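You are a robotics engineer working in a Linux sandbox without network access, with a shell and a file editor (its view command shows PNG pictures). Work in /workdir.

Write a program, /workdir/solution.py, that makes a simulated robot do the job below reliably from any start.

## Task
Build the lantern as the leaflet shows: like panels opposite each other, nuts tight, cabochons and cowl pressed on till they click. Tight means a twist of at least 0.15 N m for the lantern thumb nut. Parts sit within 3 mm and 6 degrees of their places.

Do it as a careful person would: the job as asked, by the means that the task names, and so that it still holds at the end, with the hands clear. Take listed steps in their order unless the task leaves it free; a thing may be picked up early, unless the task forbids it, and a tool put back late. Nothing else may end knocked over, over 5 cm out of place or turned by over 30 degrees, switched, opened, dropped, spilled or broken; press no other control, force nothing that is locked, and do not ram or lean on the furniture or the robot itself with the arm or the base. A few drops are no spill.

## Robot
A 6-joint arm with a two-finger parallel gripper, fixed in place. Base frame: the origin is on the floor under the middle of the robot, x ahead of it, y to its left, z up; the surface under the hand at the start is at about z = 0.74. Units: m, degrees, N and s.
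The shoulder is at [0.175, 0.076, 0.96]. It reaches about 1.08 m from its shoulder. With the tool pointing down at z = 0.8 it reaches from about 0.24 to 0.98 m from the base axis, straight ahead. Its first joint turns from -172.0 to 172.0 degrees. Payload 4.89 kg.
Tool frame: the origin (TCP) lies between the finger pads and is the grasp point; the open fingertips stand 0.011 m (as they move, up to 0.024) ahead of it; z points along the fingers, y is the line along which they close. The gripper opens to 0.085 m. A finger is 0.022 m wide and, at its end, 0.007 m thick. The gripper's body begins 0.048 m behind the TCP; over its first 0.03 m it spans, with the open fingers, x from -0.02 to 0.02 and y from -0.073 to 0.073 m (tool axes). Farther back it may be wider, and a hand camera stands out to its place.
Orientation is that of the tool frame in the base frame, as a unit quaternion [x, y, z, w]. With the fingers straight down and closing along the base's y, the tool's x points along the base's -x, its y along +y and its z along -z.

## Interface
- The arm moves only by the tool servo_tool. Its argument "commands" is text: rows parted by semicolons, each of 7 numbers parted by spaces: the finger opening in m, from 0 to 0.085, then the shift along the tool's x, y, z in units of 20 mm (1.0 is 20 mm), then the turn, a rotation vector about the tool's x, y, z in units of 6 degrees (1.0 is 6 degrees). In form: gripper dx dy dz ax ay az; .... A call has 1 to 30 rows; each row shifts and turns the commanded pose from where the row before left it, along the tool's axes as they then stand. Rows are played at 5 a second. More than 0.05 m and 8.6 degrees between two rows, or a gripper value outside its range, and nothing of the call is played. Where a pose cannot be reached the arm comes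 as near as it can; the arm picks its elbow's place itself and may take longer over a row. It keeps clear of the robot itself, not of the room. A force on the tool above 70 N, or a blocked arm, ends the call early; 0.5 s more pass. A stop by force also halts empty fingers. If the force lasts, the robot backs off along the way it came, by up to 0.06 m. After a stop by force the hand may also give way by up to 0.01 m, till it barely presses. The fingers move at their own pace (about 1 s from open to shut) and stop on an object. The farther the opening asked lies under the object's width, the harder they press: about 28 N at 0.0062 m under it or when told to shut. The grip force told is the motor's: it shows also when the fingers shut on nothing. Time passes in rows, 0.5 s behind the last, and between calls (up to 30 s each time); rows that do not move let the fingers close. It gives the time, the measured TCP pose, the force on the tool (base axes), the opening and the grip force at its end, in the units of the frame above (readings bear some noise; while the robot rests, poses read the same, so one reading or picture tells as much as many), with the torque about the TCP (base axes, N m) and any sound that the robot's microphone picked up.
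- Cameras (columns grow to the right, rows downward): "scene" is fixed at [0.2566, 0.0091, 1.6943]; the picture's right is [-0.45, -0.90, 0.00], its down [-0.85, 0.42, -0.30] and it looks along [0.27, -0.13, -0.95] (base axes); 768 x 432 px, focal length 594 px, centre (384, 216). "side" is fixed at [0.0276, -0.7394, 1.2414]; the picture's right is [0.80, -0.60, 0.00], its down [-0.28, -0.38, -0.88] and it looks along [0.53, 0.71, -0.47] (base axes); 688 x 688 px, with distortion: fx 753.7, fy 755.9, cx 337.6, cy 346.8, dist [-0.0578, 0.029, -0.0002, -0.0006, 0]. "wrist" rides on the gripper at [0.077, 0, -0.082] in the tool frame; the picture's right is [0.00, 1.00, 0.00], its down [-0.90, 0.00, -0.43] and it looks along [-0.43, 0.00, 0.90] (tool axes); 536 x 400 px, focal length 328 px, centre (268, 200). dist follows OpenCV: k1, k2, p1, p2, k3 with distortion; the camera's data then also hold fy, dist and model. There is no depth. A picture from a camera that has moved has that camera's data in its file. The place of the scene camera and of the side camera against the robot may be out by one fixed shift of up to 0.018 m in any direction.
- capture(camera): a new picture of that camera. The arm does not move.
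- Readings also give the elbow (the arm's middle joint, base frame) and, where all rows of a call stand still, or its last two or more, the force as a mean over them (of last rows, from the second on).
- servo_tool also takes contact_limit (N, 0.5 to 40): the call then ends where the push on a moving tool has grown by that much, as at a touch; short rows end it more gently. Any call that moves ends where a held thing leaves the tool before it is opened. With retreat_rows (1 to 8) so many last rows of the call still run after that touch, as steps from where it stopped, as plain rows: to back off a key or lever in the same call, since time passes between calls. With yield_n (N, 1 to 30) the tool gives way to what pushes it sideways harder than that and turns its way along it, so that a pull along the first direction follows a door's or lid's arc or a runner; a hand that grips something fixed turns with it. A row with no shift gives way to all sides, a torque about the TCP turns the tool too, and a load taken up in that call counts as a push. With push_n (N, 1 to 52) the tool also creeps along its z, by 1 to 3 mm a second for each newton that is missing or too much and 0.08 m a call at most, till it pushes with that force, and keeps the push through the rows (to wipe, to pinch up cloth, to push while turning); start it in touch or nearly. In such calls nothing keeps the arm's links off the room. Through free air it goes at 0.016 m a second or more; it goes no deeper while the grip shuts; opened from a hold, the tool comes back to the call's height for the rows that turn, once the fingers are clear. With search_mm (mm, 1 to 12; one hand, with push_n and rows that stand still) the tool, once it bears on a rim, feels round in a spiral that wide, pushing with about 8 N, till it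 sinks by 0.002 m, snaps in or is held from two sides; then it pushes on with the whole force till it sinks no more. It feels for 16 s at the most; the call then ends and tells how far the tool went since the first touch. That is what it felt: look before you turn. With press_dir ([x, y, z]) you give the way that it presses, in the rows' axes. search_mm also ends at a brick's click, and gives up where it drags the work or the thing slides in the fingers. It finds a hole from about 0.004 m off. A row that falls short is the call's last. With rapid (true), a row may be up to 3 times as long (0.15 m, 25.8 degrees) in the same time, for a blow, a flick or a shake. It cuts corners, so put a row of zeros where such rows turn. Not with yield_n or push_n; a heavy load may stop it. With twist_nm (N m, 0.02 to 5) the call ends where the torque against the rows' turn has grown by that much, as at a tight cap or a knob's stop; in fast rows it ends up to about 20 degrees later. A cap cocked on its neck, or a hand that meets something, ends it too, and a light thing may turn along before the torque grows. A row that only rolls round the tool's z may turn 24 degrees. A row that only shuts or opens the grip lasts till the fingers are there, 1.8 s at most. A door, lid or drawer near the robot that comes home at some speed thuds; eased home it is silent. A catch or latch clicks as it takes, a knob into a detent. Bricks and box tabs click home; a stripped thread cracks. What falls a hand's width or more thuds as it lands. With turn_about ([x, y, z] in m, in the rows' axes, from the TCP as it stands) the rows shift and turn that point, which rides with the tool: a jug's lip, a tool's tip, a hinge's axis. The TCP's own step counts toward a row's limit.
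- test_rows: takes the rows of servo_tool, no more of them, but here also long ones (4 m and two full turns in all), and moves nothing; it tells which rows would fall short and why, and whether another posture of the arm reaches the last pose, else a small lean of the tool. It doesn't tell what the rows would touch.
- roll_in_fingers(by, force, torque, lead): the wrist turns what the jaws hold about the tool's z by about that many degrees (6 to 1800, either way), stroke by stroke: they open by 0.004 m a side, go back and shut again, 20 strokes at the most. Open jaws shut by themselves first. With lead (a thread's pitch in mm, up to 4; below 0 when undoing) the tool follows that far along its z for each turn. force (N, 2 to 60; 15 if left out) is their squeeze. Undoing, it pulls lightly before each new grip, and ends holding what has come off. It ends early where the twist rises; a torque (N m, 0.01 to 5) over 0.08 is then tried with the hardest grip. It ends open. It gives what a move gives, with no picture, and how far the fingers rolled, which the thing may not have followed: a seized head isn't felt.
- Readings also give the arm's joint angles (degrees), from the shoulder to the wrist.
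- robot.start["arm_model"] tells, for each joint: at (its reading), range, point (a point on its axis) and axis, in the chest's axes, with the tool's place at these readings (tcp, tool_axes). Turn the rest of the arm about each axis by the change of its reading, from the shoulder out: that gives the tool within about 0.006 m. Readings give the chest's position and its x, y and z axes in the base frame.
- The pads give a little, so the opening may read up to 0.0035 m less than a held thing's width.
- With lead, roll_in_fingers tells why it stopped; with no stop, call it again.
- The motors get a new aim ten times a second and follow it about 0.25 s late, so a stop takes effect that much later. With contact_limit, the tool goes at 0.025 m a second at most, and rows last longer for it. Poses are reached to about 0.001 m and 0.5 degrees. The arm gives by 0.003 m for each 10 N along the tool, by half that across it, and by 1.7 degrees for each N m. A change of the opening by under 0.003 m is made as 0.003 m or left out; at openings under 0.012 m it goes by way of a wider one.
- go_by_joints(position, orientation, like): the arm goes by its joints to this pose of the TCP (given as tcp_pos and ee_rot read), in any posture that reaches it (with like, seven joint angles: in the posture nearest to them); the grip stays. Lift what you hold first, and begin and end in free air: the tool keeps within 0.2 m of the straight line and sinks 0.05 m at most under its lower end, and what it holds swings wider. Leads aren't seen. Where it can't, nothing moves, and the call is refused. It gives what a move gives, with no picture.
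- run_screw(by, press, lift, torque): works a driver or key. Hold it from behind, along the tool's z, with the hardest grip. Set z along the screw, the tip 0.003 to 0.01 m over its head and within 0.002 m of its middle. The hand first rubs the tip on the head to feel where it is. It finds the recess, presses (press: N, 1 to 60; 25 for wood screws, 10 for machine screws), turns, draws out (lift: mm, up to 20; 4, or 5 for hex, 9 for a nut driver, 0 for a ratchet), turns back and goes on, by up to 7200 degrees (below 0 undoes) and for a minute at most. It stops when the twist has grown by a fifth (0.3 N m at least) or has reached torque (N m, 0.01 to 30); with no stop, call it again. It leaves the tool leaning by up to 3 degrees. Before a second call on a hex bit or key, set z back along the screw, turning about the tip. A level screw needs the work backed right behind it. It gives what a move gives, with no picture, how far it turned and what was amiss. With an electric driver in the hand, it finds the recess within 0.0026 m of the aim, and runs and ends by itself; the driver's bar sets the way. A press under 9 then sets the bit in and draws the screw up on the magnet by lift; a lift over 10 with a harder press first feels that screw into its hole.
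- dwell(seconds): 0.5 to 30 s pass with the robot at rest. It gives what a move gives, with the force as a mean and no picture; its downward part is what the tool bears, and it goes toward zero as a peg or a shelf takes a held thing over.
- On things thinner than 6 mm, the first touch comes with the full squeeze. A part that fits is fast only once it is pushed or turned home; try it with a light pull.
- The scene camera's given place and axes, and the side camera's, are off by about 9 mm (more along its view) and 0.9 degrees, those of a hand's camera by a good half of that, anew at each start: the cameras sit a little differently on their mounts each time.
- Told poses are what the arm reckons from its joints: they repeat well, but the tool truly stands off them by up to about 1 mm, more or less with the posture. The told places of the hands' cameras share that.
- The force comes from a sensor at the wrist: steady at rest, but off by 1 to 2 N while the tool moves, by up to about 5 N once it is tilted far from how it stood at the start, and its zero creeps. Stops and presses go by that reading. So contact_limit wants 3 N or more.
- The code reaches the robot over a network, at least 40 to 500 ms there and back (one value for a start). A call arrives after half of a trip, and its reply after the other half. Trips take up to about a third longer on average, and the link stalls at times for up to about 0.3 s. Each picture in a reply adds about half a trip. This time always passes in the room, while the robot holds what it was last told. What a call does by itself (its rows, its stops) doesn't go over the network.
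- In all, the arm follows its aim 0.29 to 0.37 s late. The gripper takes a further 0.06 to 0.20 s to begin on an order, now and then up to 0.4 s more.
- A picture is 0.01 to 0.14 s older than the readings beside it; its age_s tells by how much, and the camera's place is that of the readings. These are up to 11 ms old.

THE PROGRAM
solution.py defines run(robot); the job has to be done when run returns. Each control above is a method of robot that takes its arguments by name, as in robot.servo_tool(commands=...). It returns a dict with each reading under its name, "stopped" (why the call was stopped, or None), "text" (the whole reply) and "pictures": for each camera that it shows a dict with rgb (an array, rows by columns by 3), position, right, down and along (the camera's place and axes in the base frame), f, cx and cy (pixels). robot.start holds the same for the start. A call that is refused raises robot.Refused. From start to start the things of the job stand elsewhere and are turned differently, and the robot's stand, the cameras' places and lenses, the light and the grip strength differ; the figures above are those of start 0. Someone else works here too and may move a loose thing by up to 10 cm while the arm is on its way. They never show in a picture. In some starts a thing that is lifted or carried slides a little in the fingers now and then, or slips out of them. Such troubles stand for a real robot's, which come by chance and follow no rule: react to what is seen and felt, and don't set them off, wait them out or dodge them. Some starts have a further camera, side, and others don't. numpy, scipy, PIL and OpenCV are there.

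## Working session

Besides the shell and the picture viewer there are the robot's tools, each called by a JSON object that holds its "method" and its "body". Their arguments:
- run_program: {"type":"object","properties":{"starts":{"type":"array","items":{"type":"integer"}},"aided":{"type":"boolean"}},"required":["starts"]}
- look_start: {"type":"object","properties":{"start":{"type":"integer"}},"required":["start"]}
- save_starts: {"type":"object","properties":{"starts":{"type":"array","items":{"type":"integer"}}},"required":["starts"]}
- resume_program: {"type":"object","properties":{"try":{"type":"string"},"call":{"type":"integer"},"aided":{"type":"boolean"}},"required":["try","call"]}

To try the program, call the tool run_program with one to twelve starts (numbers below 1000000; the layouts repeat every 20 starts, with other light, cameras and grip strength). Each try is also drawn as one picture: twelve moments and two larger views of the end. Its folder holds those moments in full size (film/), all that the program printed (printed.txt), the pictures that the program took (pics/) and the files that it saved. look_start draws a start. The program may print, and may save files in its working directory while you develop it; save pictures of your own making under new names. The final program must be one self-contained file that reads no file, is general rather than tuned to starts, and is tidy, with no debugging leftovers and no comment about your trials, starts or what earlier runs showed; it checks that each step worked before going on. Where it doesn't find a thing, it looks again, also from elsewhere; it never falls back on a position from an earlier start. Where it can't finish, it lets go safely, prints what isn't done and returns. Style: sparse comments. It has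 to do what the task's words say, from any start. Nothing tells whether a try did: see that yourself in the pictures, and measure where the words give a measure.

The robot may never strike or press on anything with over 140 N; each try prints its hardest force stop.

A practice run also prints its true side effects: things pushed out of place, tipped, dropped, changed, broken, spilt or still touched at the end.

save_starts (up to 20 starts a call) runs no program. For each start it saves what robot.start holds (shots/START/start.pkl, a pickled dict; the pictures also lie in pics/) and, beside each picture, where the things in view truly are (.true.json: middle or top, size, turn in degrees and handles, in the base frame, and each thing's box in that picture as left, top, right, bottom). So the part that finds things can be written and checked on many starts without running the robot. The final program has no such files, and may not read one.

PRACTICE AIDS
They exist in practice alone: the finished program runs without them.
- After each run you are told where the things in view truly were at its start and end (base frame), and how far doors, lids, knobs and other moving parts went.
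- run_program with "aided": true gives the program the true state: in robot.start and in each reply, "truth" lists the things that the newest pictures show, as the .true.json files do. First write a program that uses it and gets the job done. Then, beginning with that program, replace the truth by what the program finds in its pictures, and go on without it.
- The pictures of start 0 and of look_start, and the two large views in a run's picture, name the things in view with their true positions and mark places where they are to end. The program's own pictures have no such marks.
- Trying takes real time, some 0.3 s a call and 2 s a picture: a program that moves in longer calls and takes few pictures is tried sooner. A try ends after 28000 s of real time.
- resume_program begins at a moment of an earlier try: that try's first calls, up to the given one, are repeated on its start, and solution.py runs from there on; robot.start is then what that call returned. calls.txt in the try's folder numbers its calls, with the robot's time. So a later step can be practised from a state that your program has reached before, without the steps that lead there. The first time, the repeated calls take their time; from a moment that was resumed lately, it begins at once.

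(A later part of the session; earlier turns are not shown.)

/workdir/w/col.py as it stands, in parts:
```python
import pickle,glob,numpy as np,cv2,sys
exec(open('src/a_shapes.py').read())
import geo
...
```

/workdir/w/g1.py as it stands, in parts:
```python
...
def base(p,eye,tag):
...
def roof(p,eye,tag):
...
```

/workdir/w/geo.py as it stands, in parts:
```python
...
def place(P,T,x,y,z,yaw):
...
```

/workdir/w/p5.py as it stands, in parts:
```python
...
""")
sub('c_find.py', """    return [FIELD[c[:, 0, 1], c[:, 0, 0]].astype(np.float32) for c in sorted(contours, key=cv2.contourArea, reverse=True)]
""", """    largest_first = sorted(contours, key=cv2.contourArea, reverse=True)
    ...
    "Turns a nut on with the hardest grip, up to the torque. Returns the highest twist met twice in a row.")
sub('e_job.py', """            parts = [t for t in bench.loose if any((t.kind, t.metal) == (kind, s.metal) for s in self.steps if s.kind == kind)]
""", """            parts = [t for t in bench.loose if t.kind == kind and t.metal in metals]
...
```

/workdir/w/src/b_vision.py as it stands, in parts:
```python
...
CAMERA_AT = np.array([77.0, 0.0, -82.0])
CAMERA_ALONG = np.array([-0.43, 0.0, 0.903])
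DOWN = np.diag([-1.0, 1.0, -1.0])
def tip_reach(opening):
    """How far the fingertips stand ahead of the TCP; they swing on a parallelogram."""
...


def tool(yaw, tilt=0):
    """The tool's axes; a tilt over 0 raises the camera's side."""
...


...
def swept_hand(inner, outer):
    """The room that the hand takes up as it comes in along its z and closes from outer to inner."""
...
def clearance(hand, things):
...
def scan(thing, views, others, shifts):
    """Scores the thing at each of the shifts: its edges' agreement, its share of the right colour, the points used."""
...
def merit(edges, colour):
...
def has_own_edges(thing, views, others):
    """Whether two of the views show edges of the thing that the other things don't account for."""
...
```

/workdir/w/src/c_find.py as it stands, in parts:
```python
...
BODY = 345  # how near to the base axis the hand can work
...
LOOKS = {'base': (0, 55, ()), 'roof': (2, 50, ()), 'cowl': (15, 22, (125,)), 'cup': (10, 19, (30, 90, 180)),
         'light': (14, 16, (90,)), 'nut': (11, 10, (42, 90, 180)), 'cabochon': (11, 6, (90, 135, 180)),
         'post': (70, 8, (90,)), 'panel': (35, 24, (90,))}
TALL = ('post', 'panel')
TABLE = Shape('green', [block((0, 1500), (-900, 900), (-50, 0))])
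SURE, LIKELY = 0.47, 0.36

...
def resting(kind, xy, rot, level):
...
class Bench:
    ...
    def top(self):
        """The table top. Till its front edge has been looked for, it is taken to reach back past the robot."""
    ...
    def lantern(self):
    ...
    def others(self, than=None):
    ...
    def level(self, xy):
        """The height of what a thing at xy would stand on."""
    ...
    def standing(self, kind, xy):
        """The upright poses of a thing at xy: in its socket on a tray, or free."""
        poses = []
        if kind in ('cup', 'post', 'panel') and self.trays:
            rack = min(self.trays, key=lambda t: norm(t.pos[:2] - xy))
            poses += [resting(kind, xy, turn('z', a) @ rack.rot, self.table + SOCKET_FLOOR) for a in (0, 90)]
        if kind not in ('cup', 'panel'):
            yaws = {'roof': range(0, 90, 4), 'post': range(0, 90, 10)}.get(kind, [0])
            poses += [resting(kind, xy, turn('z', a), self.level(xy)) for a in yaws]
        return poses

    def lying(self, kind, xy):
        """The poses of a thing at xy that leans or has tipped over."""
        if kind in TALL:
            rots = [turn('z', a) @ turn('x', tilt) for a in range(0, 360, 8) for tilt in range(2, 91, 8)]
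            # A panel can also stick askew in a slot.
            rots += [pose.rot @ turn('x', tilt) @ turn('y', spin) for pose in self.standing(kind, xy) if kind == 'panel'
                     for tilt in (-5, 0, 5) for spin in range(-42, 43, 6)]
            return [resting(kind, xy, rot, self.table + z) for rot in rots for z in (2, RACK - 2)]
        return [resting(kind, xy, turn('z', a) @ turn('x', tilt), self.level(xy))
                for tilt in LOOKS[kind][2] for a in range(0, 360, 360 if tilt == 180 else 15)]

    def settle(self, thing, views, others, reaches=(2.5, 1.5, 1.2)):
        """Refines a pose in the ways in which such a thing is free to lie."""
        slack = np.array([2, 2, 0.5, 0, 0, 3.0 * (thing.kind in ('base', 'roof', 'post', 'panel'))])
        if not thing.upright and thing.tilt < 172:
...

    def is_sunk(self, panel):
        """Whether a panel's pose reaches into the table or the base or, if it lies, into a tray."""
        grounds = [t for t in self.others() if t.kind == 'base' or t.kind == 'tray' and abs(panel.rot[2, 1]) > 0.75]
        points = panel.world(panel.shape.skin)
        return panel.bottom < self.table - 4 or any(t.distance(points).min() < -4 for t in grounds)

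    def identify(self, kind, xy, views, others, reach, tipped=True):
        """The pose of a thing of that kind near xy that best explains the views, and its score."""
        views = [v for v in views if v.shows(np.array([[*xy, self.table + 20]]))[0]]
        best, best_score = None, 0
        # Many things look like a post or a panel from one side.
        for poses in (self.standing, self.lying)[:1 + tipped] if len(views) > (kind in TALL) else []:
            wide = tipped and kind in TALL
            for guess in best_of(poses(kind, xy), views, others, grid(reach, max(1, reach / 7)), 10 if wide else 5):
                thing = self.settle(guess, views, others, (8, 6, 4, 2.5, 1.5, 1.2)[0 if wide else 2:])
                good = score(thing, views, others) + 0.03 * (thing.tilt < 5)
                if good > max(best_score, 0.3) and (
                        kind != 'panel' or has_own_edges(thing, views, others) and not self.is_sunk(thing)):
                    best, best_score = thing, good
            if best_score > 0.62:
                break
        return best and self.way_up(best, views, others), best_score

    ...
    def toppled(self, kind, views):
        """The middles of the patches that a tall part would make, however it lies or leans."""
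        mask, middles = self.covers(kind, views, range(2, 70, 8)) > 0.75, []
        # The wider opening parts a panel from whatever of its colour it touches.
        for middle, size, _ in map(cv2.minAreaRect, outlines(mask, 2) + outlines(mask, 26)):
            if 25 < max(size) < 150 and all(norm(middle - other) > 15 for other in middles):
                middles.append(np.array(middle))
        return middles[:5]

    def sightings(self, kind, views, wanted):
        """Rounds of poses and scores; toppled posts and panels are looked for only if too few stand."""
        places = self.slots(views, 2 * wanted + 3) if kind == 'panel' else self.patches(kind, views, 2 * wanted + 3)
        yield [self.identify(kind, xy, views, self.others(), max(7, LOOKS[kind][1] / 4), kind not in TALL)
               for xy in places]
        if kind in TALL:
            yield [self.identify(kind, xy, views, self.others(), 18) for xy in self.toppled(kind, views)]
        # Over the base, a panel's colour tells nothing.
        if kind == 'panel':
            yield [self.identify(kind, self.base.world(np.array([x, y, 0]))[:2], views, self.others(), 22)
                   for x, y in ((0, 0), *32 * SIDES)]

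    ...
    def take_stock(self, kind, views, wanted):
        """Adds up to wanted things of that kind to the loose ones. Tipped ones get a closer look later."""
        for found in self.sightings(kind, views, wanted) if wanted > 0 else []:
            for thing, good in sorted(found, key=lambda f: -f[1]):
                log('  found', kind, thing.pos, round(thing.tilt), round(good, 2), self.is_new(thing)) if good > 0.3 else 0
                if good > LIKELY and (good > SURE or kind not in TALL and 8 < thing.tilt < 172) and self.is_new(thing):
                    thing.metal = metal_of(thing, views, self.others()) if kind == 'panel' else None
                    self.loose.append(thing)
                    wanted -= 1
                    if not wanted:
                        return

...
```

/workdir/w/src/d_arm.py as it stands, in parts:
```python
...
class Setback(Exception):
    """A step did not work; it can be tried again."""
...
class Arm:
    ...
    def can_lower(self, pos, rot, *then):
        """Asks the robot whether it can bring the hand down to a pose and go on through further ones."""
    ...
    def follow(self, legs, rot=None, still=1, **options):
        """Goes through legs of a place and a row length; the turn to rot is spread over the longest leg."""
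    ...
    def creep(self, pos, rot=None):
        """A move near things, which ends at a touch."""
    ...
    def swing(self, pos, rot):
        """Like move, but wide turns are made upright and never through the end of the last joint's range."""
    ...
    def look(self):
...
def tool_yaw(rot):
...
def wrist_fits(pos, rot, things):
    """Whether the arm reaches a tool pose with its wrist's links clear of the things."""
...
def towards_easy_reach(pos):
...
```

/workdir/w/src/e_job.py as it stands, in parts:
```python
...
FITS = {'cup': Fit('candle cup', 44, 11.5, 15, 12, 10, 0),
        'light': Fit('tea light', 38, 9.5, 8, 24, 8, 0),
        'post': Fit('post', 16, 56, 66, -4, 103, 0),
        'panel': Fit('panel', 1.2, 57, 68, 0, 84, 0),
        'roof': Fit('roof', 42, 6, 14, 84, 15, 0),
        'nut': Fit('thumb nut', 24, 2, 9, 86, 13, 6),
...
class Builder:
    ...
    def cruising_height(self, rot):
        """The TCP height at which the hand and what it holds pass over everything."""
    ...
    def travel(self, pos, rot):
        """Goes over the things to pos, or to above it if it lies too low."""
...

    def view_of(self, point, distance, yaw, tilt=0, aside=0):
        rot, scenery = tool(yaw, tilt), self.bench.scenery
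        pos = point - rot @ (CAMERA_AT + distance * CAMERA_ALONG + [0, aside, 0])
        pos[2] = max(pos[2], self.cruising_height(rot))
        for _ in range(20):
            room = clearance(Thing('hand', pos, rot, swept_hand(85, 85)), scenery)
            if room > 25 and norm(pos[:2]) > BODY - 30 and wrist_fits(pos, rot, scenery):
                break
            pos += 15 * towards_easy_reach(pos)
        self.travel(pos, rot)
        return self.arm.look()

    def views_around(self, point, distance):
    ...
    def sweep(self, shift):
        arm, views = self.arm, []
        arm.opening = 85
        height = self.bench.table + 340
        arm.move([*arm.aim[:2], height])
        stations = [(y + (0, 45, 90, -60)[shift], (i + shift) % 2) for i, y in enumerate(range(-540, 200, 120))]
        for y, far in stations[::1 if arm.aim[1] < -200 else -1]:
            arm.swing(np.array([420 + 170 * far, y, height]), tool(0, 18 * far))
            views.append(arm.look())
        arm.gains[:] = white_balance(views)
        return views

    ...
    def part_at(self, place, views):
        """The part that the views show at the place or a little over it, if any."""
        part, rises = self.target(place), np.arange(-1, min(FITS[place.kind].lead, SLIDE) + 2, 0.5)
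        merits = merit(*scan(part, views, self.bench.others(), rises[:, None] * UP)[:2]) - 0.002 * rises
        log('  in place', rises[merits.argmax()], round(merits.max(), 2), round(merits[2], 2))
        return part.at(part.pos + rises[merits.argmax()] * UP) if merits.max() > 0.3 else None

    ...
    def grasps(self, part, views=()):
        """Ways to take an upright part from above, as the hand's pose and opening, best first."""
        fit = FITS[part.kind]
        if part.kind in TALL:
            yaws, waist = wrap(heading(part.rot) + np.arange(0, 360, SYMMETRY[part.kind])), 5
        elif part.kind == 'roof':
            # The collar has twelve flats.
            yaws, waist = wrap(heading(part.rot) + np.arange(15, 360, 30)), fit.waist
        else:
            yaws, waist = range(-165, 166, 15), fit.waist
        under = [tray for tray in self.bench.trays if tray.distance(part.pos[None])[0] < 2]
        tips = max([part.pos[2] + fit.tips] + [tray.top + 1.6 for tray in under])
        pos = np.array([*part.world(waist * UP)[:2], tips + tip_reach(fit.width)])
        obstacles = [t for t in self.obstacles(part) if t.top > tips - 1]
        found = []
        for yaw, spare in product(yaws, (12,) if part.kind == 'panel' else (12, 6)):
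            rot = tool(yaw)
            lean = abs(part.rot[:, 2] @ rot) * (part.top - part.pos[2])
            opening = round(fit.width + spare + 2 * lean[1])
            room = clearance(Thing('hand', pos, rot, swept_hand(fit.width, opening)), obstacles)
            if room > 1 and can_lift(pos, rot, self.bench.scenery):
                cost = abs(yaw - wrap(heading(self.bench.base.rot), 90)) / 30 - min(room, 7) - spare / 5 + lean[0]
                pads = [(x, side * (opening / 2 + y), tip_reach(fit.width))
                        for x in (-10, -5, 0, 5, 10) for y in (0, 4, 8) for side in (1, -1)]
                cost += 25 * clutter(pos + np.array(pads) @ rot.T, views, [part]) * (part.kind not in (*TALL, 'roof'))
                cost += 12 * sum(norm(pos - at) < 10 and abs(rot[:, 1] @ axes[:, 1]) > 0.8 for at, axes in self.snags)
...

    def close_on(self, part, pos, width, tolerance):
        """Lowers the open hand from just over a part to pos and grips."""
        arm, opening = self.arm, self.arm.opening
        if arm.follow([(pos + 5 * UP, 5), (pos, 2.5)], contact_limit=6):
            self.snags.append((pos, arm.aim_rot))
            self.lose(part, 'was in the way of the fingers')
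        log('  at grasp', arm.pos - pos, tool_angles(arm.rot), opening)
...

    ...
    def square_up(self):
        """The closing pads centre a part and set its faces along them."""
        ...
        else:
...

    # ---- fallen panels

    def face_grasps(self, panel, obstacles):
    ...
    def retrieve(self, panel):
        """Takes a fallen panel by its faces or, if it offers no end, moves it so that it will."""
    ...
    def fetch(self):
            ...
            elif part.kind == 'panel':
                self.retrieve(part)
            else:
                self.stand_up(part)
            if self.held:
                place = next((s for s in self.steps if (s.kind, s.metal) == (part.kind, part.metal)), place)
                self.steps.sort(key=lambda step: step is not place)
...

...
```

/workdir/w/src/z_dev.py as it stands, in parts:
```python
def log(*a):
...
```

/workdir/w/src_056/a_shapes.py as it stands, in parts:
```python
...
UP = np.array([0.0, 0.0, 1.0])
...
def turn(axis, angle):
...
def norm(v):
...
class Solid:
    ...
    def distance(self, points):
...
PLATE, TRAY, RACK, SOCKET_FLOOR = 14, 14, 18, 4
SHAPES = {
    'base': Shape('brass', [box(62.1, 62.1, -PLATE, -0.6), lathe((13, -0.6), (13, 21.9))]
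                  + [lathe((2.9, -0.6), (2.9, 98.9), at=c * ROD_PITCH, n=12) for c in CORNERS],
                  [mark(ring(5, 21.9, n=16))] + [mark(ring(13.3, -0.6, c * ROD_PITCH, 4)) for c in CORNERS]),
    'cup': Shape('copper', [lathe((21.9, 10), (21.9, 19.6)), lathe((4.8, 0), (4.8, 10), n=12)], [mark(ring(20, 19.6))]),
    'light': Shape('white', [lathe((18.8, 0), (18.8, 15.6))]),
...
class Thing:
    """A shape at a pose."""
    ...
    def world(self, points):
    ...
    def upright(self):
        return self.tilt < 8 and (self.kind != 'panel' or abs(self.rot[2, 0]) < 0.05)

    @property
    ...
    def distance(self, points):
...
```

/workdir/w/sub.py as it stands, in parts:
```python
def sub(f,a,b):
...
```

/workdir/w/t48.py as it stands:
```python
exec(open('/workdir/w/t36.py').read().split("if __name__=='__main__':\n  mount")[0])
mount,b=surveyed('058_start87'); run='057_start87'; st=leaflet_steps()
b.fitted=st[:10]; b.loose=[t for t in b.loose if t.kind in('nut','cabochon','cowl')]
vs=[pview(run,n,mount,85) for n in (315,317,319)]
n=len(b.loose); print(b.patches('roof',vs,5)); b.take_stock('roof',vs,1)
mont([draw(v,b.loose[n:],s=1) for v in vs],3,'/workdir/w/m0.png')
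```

View /workdir/w/m0.png

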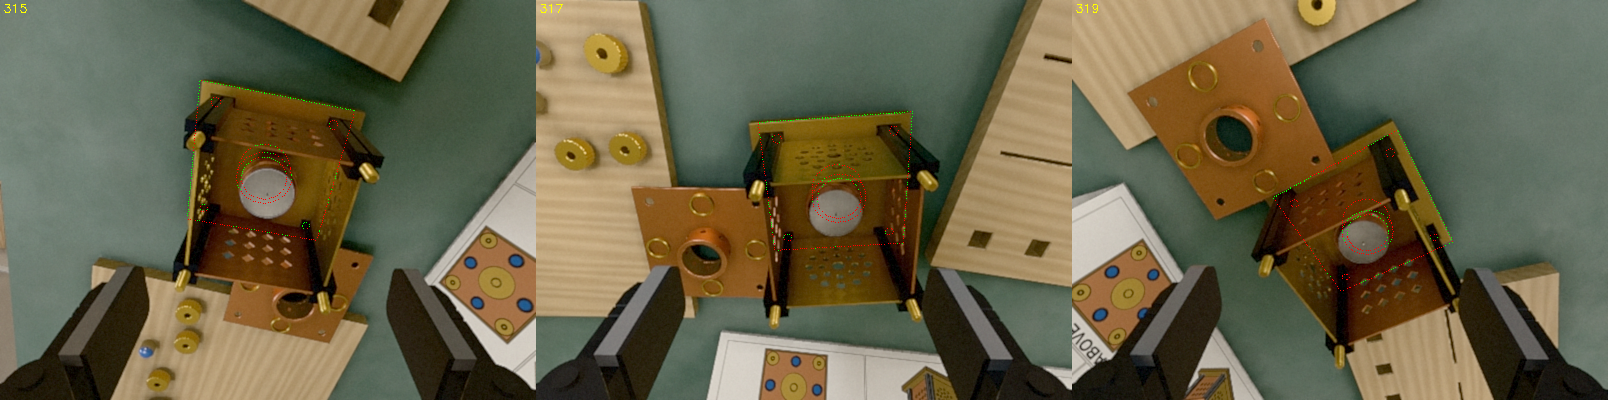

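```bash
cd /workdir/w; cp -r src src_057; cat > p6.py <<'EOF'
exec(open('sub.py').read())
# panel in place
sub('e_job.py', """        merits = merit(*scan(part, views, self.bench.others(), rises[:, None] * UP)[:2]) - 0.002 * rises
""", """        edges, colour, _ = scan(part, views, self.bench.others(), rises[:, None] * UP)
        # A panel's colour tells nothing here: the base behind it is metal too, and in the shade it looks black.
        merits = (edges - 0.11 if place.kind == 'panel' else merit(edges, colour)) - 0.002 * rises
""")
# reachable stations
sub('e_job.py', """    def view_of(self, point, distance, yaw, tilt=0, aside=0):
        rot, scenery = tool(yaw, tilt), self.bench.scenery
        pos = point - rot @ (CAMERA_AT + distance * CAMERA_ALONG + [0, aside, 0])
        pos[2] = max(pos[2], self.cruising_height(rot))
        for _ in range(20):
            room = clearance(Thing('hand', pos, rot, swept_hand(85, 85)), scenery)
            if room > 25 and norm(pos[:2]) > BODY - 30 and wrist_fits(pos, rot, scenery):
                break
            pos += 15 * towards_easy_reach(pos)
        self.travel(pos, rot)
        return self.arm.look()
""", """    def look_from(self, pos, rot):
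        \"\"\"Takes a picture from pos or from as near to it as there is room and reach.\"\"\"
        scenery = self.bench.scenery
        pos = np.array([*pos[:2], max(pos[2], self.cruising_height(rot))])
        for _ in range(20):
            room = clearance(Thing('hand', pos, rot, swept_hand(85, 85)), scenery)
            if room > 25 and norm(pos[:2]) > BODY - 30 and wrist_fits(pos, rot, scenery):
                break
            pos += 15 * towards_easy_reach(pos)
        self.travel(pos, rot)
        return self.arm.look()

    def view_of(self, point, distance, yaw, tilt=0, aside=0):
        rot = tool(yaw, tilt)
        return self.look_from(point - rot @ (CAMERA_AT + distance * CAMERA_ALONG + [0, aside, 0]), rot)
""")
sub('e_job.py', """            arm.swing(np.array([420 + 170 * far, y, height]), tool(0, 18 * far))
            views.append(arm.look())
""", """            views.append(self.look_from((420 + 170 * far, y, height), tool(0, 18 * far)))
""")
# roof poses
sub('a_shapes.py', """        return self.tilt < 8 and (self.kind != 'panel' or abs(self.rot[2, 0]) < 0.05)
""", """        return self.tilt < (3 if self.kind == 'roof' else 8) and (self.kind != 'panel' or abs(self.rot[2, 0]) < 0.05)
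""")
sub('c_find.py', """TALL = ('post', 'panel')
""", """TALL = ('post', 'panel')
LARGE = (*TALL, 'roof')
""")
sub('c_find.py', """        if kind not in ('cup', 'panel'):
            yaws = {'roof': range(0, 90, 4), 'post': range(0, 90, 10)}.get(kind, [0])
            poses += [resting(kind, xy, turn('z', a), self.level(xy)) for a in yaws]
        return poses
""", """        if kind not in ('cup', 'panel'):
            yaws = {'roof': range(0, 90, 4), 'post': range(0, 90, 10)}.get(kind, [0])
            # The roof is wide enough to bridge the gap beside a tray.
            levels = {self.level(xy), self.table + TRAY} if kind == 'roof' else [self.level(xy)]
            poses += [resting(kind, xy, turn('z', a), z) for a in yaws for z in levels]
        return poses
""")
sub('c_find.py', """            return [resting(kind, xy, rot, self.table + z) for rot in rots for z in (2, RACK - 2)]
""", """            return [resting(kind, xy, rot, self.table + z) for rot in rots for z in (2, RACK - 2)]
        if kind == 'roof':
            rots = [turn('z', a) @ turn('x', tilt) @ turn('z', spin) for a in range(0, 360, 15)
                    for tilt in (8, 20, 34, 48, 62, 76, 150, 176) for spin in (0, 22, 45, 68)]
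            levels = (65, 90) if norm(xy - self.base.pos[:2]) < 60 else (0, TRAY)
            return [resting(kind, xy, rot, self.table + z) for rot in rots for z in levels]
""")
sub('c_find.py', """    def is_sunk(self, panel):
        \"\"\"Whether a panel's pose reaches into the table or the base or, if it lies, into a tray.\"\"\"
        grounds = [t for t in self.others() if t.kind == 'base' or t.kind == 'tray' and abs(panel.rot[2, 1]) > 0.75]
        points = panel.world(panel.shape.skin)
        return panel.bottom < self.table - 4 or any(t.distance(points).min() < -4 for t in grounds)
""", """    def is_sunk(self, part):
        \"\"\"Whether the pose of a panel or the roof reaches into the table or into a thing that has no slot for it.\"\"\"
        if part.kind == 'roof':
            grounds = self.lantern() + self.trays
        else:
            grounds = [self.base] + (self.trays if abs(part.rot[2, 1]) > 0.75 else [])
        points = part.world(part.shape.skin)
        return part.bottom < self.table - 4 or any(t.distance(points).min() < -4 for t in grounds)
""")
sub('c_find.py', """            wide = tipped and kind in TALL
""", """            wide = tipped and kind in LARGE
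""")
sub('c_find.py', """                if good > max(best_score, 0.3) and (
                        kind != 'panel' or has_own_edges(thing, views, others) and not self.is_sunk(thing)):
""", """                if good > max(best_score, 0.3) and (
                        kind not in ('panel', 'roof') or has_own_edges(thing, views, others) and not self.is_sunk(thing)):
""")
sub('c_find.py', """        \"\"\"The middles of the patches that a tall part would make, however it lies or leans.\"\"\"""", """        \"\"\"The middles of the patches that a large part would make, however it lies or leans.\"\"\"""")
sub('c_find.py', "            if 25 < max(size) < 150 and all(", "            if 25 < max(size) < 2 * SHAPES[kind].reach + 40 and all(")
sub('c_find.py', """toppled posts and panels are looked for only if too few stand.""", """large parts that lie askew are looked for only if too few stand.""")
sub('c_find.py', """max(7, LOOKS[kind][1] / 4), kind not in TALL)
               for xy in places]
        if kind in TALL:
""", """max(7, LOOKS[kind][1] / 4), kind not in LARGE)
               for xy in places]
        if kind in LARGE:
""")
sub('c_find.py', """        # Over the base, a panel's colour tells nothing.
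        if kind == 'panel':
""", """        # Over the lantern, the colour of a metal part tells nothing.
        if kind in ('panel', 'roof'):
""")
sub('c_find.py', "(good > SURE or kind not in TALL and 8 < thing.tilt < 172)", "(good > SURE or kind not in LARGE and 8 < thing.tilt < 172)")
sub('e_job.py', "(part.kind not in (*TALL, 'roof'))", "(part.kind not in LARGE)")
sub('e_job.py', """        arm, opening = self.arm, self.arm.opening
        if arm.follow([(pos + 5 * UP, 5), (pos, 2.5)], contact_limit=6):
""", """        arm, opening = self.arm, self.arm.opening
        near = pos + 5 * (arm.aim - pos) / max(5, norm(arm.aim - pos))
        if arm.follow([(near, 5), (pos, 2.5)], contact_limit=6):
""")
sub('e_job.py', """    # ---- fallen panels
""", """    def take_by_collar(self, roof):
        \"\"\"Takes a roof that lies askew, with the hand along its axis.\"\"\"
        arm, fit, obstacles = self.arm, FITS['roof'], self.obstacles(roof) + [self.bench.top()]
        pos, opening = roof.world((fit.tips + tip_reach(fit.width)) * UP), fit.width + 12
        hands = [Thing('hand', pos, roof.rot @ turn('z', a) @ DOWN, swept_hand(fit.width, opening))
                 for a in range(15, 360, 30)]
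        for hand in sorted(hands, key=lambda h: abs(tool_yaw(h.rot)) / 30 - min(clearance(h, obstacles), 7)):
            back = pos - 32 * hand.rot[:, 2]
            log('  collar', tool_yaw(hand.rot), clearance(hand, obstacles), wrist_fits(pos, hand.rot, obstacles))
            if (clearance(hand, obstacles) > 1 and wrist_fits(pos, hand.rot, obstacles)
                    and arm.can_lower(back, hand.rot, (pos, hand.rot))):
                arm.opening = opening
                self.travel(back, hand.rot)
                arm.creep(back, hand.rot)
                self.close_on(roof, pos, fit.width, 1.3)
                return self.square_up()
        raise Setback('there is no room to take the roof')

    # ---- fallen panels
""")
sub('e_job.py', """                self.retrieve(part)
            else:
""", """                self.retrieve(part)
            elif part.kind == 'roof':
                self.take_by_collar(part)
            else:
""")
EOF
python p6.py; export OMP_NUM_THREADS=1 OPENBLAS_NUM_THREADS=1; time python t48.py; cat > t49.py <<'EOF'
exec(open('/workdir/w/dev4.py').read().split("if __name__")[0])
for shift in range(4):
    st=[(y + (0, 45, 90, -60)[shift], (i + shift) % 2) for i, y in enumerate(range(-540, 200, 120))]
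    print([wrist_fits(np.array([420 + 170 * far, y, 1080.]), tool(0, 18 * far),[]) for y,far in st])
print({k:round(2*s.reach+40) for k,s in SHAPES.items()})
EOF
python t49.py | sed 's/np\.//g'
```

```text
[array([ 712., -334.]), array([ 708., -266.]), array([ 666., -194.]), array([ 770., -298.]), array([ 772., -366.])]
  found roof [ 721.54 -316.17  754.82] 0 0.79 True
[True, True, True, True, True, True, True]
[True, True, True, True, True, True, True]
[True, True, True, True, True, True, True]
[False_, True, True, True, True, True, True]
{'base': 249, 'cup': 88, 'light': 81, 'post': 131, 'panel': 155, 'roof': 206, 'nut': 68, 'cabochon': 62, 'cowl': 94}
real	0m10.682s
user	0m9.733s
sys	0m0.292s
```

```bash
cd /workdir/w; ls; cat build.sh; cat x_drop.py; wc -l src/*
```

```text
T.pkl
a.png
ann.py
b.png
build.sh
cache
chk.py
col.py
dev.py
dev2.py
dev3.py
dev4.py
dump.py
e1.py
e10.py
e11.py
e12.py
e13.py
e2.py
e3.py
e4.py
e5.py
e6.py
e7.py
e8.py
e9.py
final.py
final_057.py
g1.py
geo.py
lg.sh
lint.py
m0.png
m1.png
m2.png
m3.png
mkres.py
mkx.py
mm.py
mont.py
mount0.pkl
mounts.pkl
o0.txt
o1.txt
p2.py
p3.py
p4.py
p5.py
p6.py
par0.pkl
px.py
px0.pkl
px1.pkl
src
src_011
src_015
src_018
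src_019
src_033
src_036
src_040
src_056
src_057
stock0.pkl
stock1.pkl
sub.py
t1.py
t10.py
t11.py
t12.py
t13.py
t14.py
t15.py
t16.py
t17.py
t18.py
t19.py
t2.py
t20.py
t21.py
t22.py
t23.py
t24.py
t25.py
t26.py
t27.py
t28.py
t29.py
t3.py
t30.py
t31.py
t32.py
t33.py
t34.py
t35.py
t36.py
t37.py
t38.py
t39.py
t4.py
t40.py
t41.py
t42.py
t43.py
t44.py
t45.py
t46.py
t47.py
t48.py
t49.py
t5.py
t6.py
t7.py
t8.py
t9.py
x_a.py
x_b.py
x_drop.py
x_move.py
x_res.py
x_side.py
xlib.py
#!/bin/bash
cd /workdir/w; cat src/*.py $1 > ../solution.py; cd ..; python -c "import solution" && wc -l solution.py; rm -rf __pycache__


def run(robot):
    B = Builder(robot); arm = B.arm
    rng = np.random.default_rng(int(abs(1e4 * np.sum(robot.start['tcp_pos']))) + int(robot.start['pictures']['wrist']['rgb'].sum()) % 1000)
    state = dict(left=None, drops=0)
    play, lift = arm.play, B.lift

    def my_play(rows, **options):
        if state['left'] is None:
            return play(rows, **options)
        if state['left'] >= len(rows):
            state['left'] -= len(rows)
            return play(rows, **options)
        n, state['left'] = state['left'], None
        rows = list(rows[:n + 3]) + [np.zeros(6)] * 2
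        text = arm.commands(rows).split(';')
        text = [t if i < n else '0.014 ' + t.split(' ', 1)[1] for i, t in enumerate(text)]
        arm.reading = robot.servo_tool(commands=';'.join(text))
        arm.take_up(); arm.set_opening(0)
        state['drops'] += 1
        log('DROP', arm.pos, arm.reading['t'], arm.width)
        return 'dropped on purpose'

    def armed_lift():
        if B.held.kind == 'panel' and not state.get(len(B.bench.fitted)) and state['drops'] < 3:
            state[len(B.bench.fitted)] = True
            state['left'] = int(rng.integers(4, 19))
        lift()

    arm.play, B.lift = my_play, armed_lift
    bring, done = B.bring, set()

    def my_bring(place):
        k = len(B.bench.fitted)
        if False and k not in done:
            done.add(k)
            a = rng.uniform(0, 6.28); d = rng.uniform(8, 100)
            b = B.bench.base
            B.bench.base = b.at(b.pos + [d * np.cos(a), d * np.sin(a), 0], turn('z', rng.uniform(-30, 30)) @ b.rot)
            log('CORRUPT', b.pos, heading(b.rot), d, B.bench.base.pos, heading(B.bench.base.rot))
        bring(place)

    B.bring = my_bring
    first = int(rng.integers(6, 9))
    for k in range(6, first):
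        state[k] = True
    fit = B.fit

    def my_fit():
        if len(B.bench.fitted) >= 10:
            raise Setback('harness done')
        fit()

    B.fit = my_fit
    for stage in (B.build, B.withdraw):
        try:
            stage()
        except Exception as setback:
            print('Stopped:', setback)
    print('left', len(B.steps), 'drops', state['drops'])
  221 src/a_shapes.py
  274 src/b_vision.py
  419 src/c_find.py
  220 src/d_arm.py
  932 src/e_job.py
   10 src/z_dev.py
 2076 total
```

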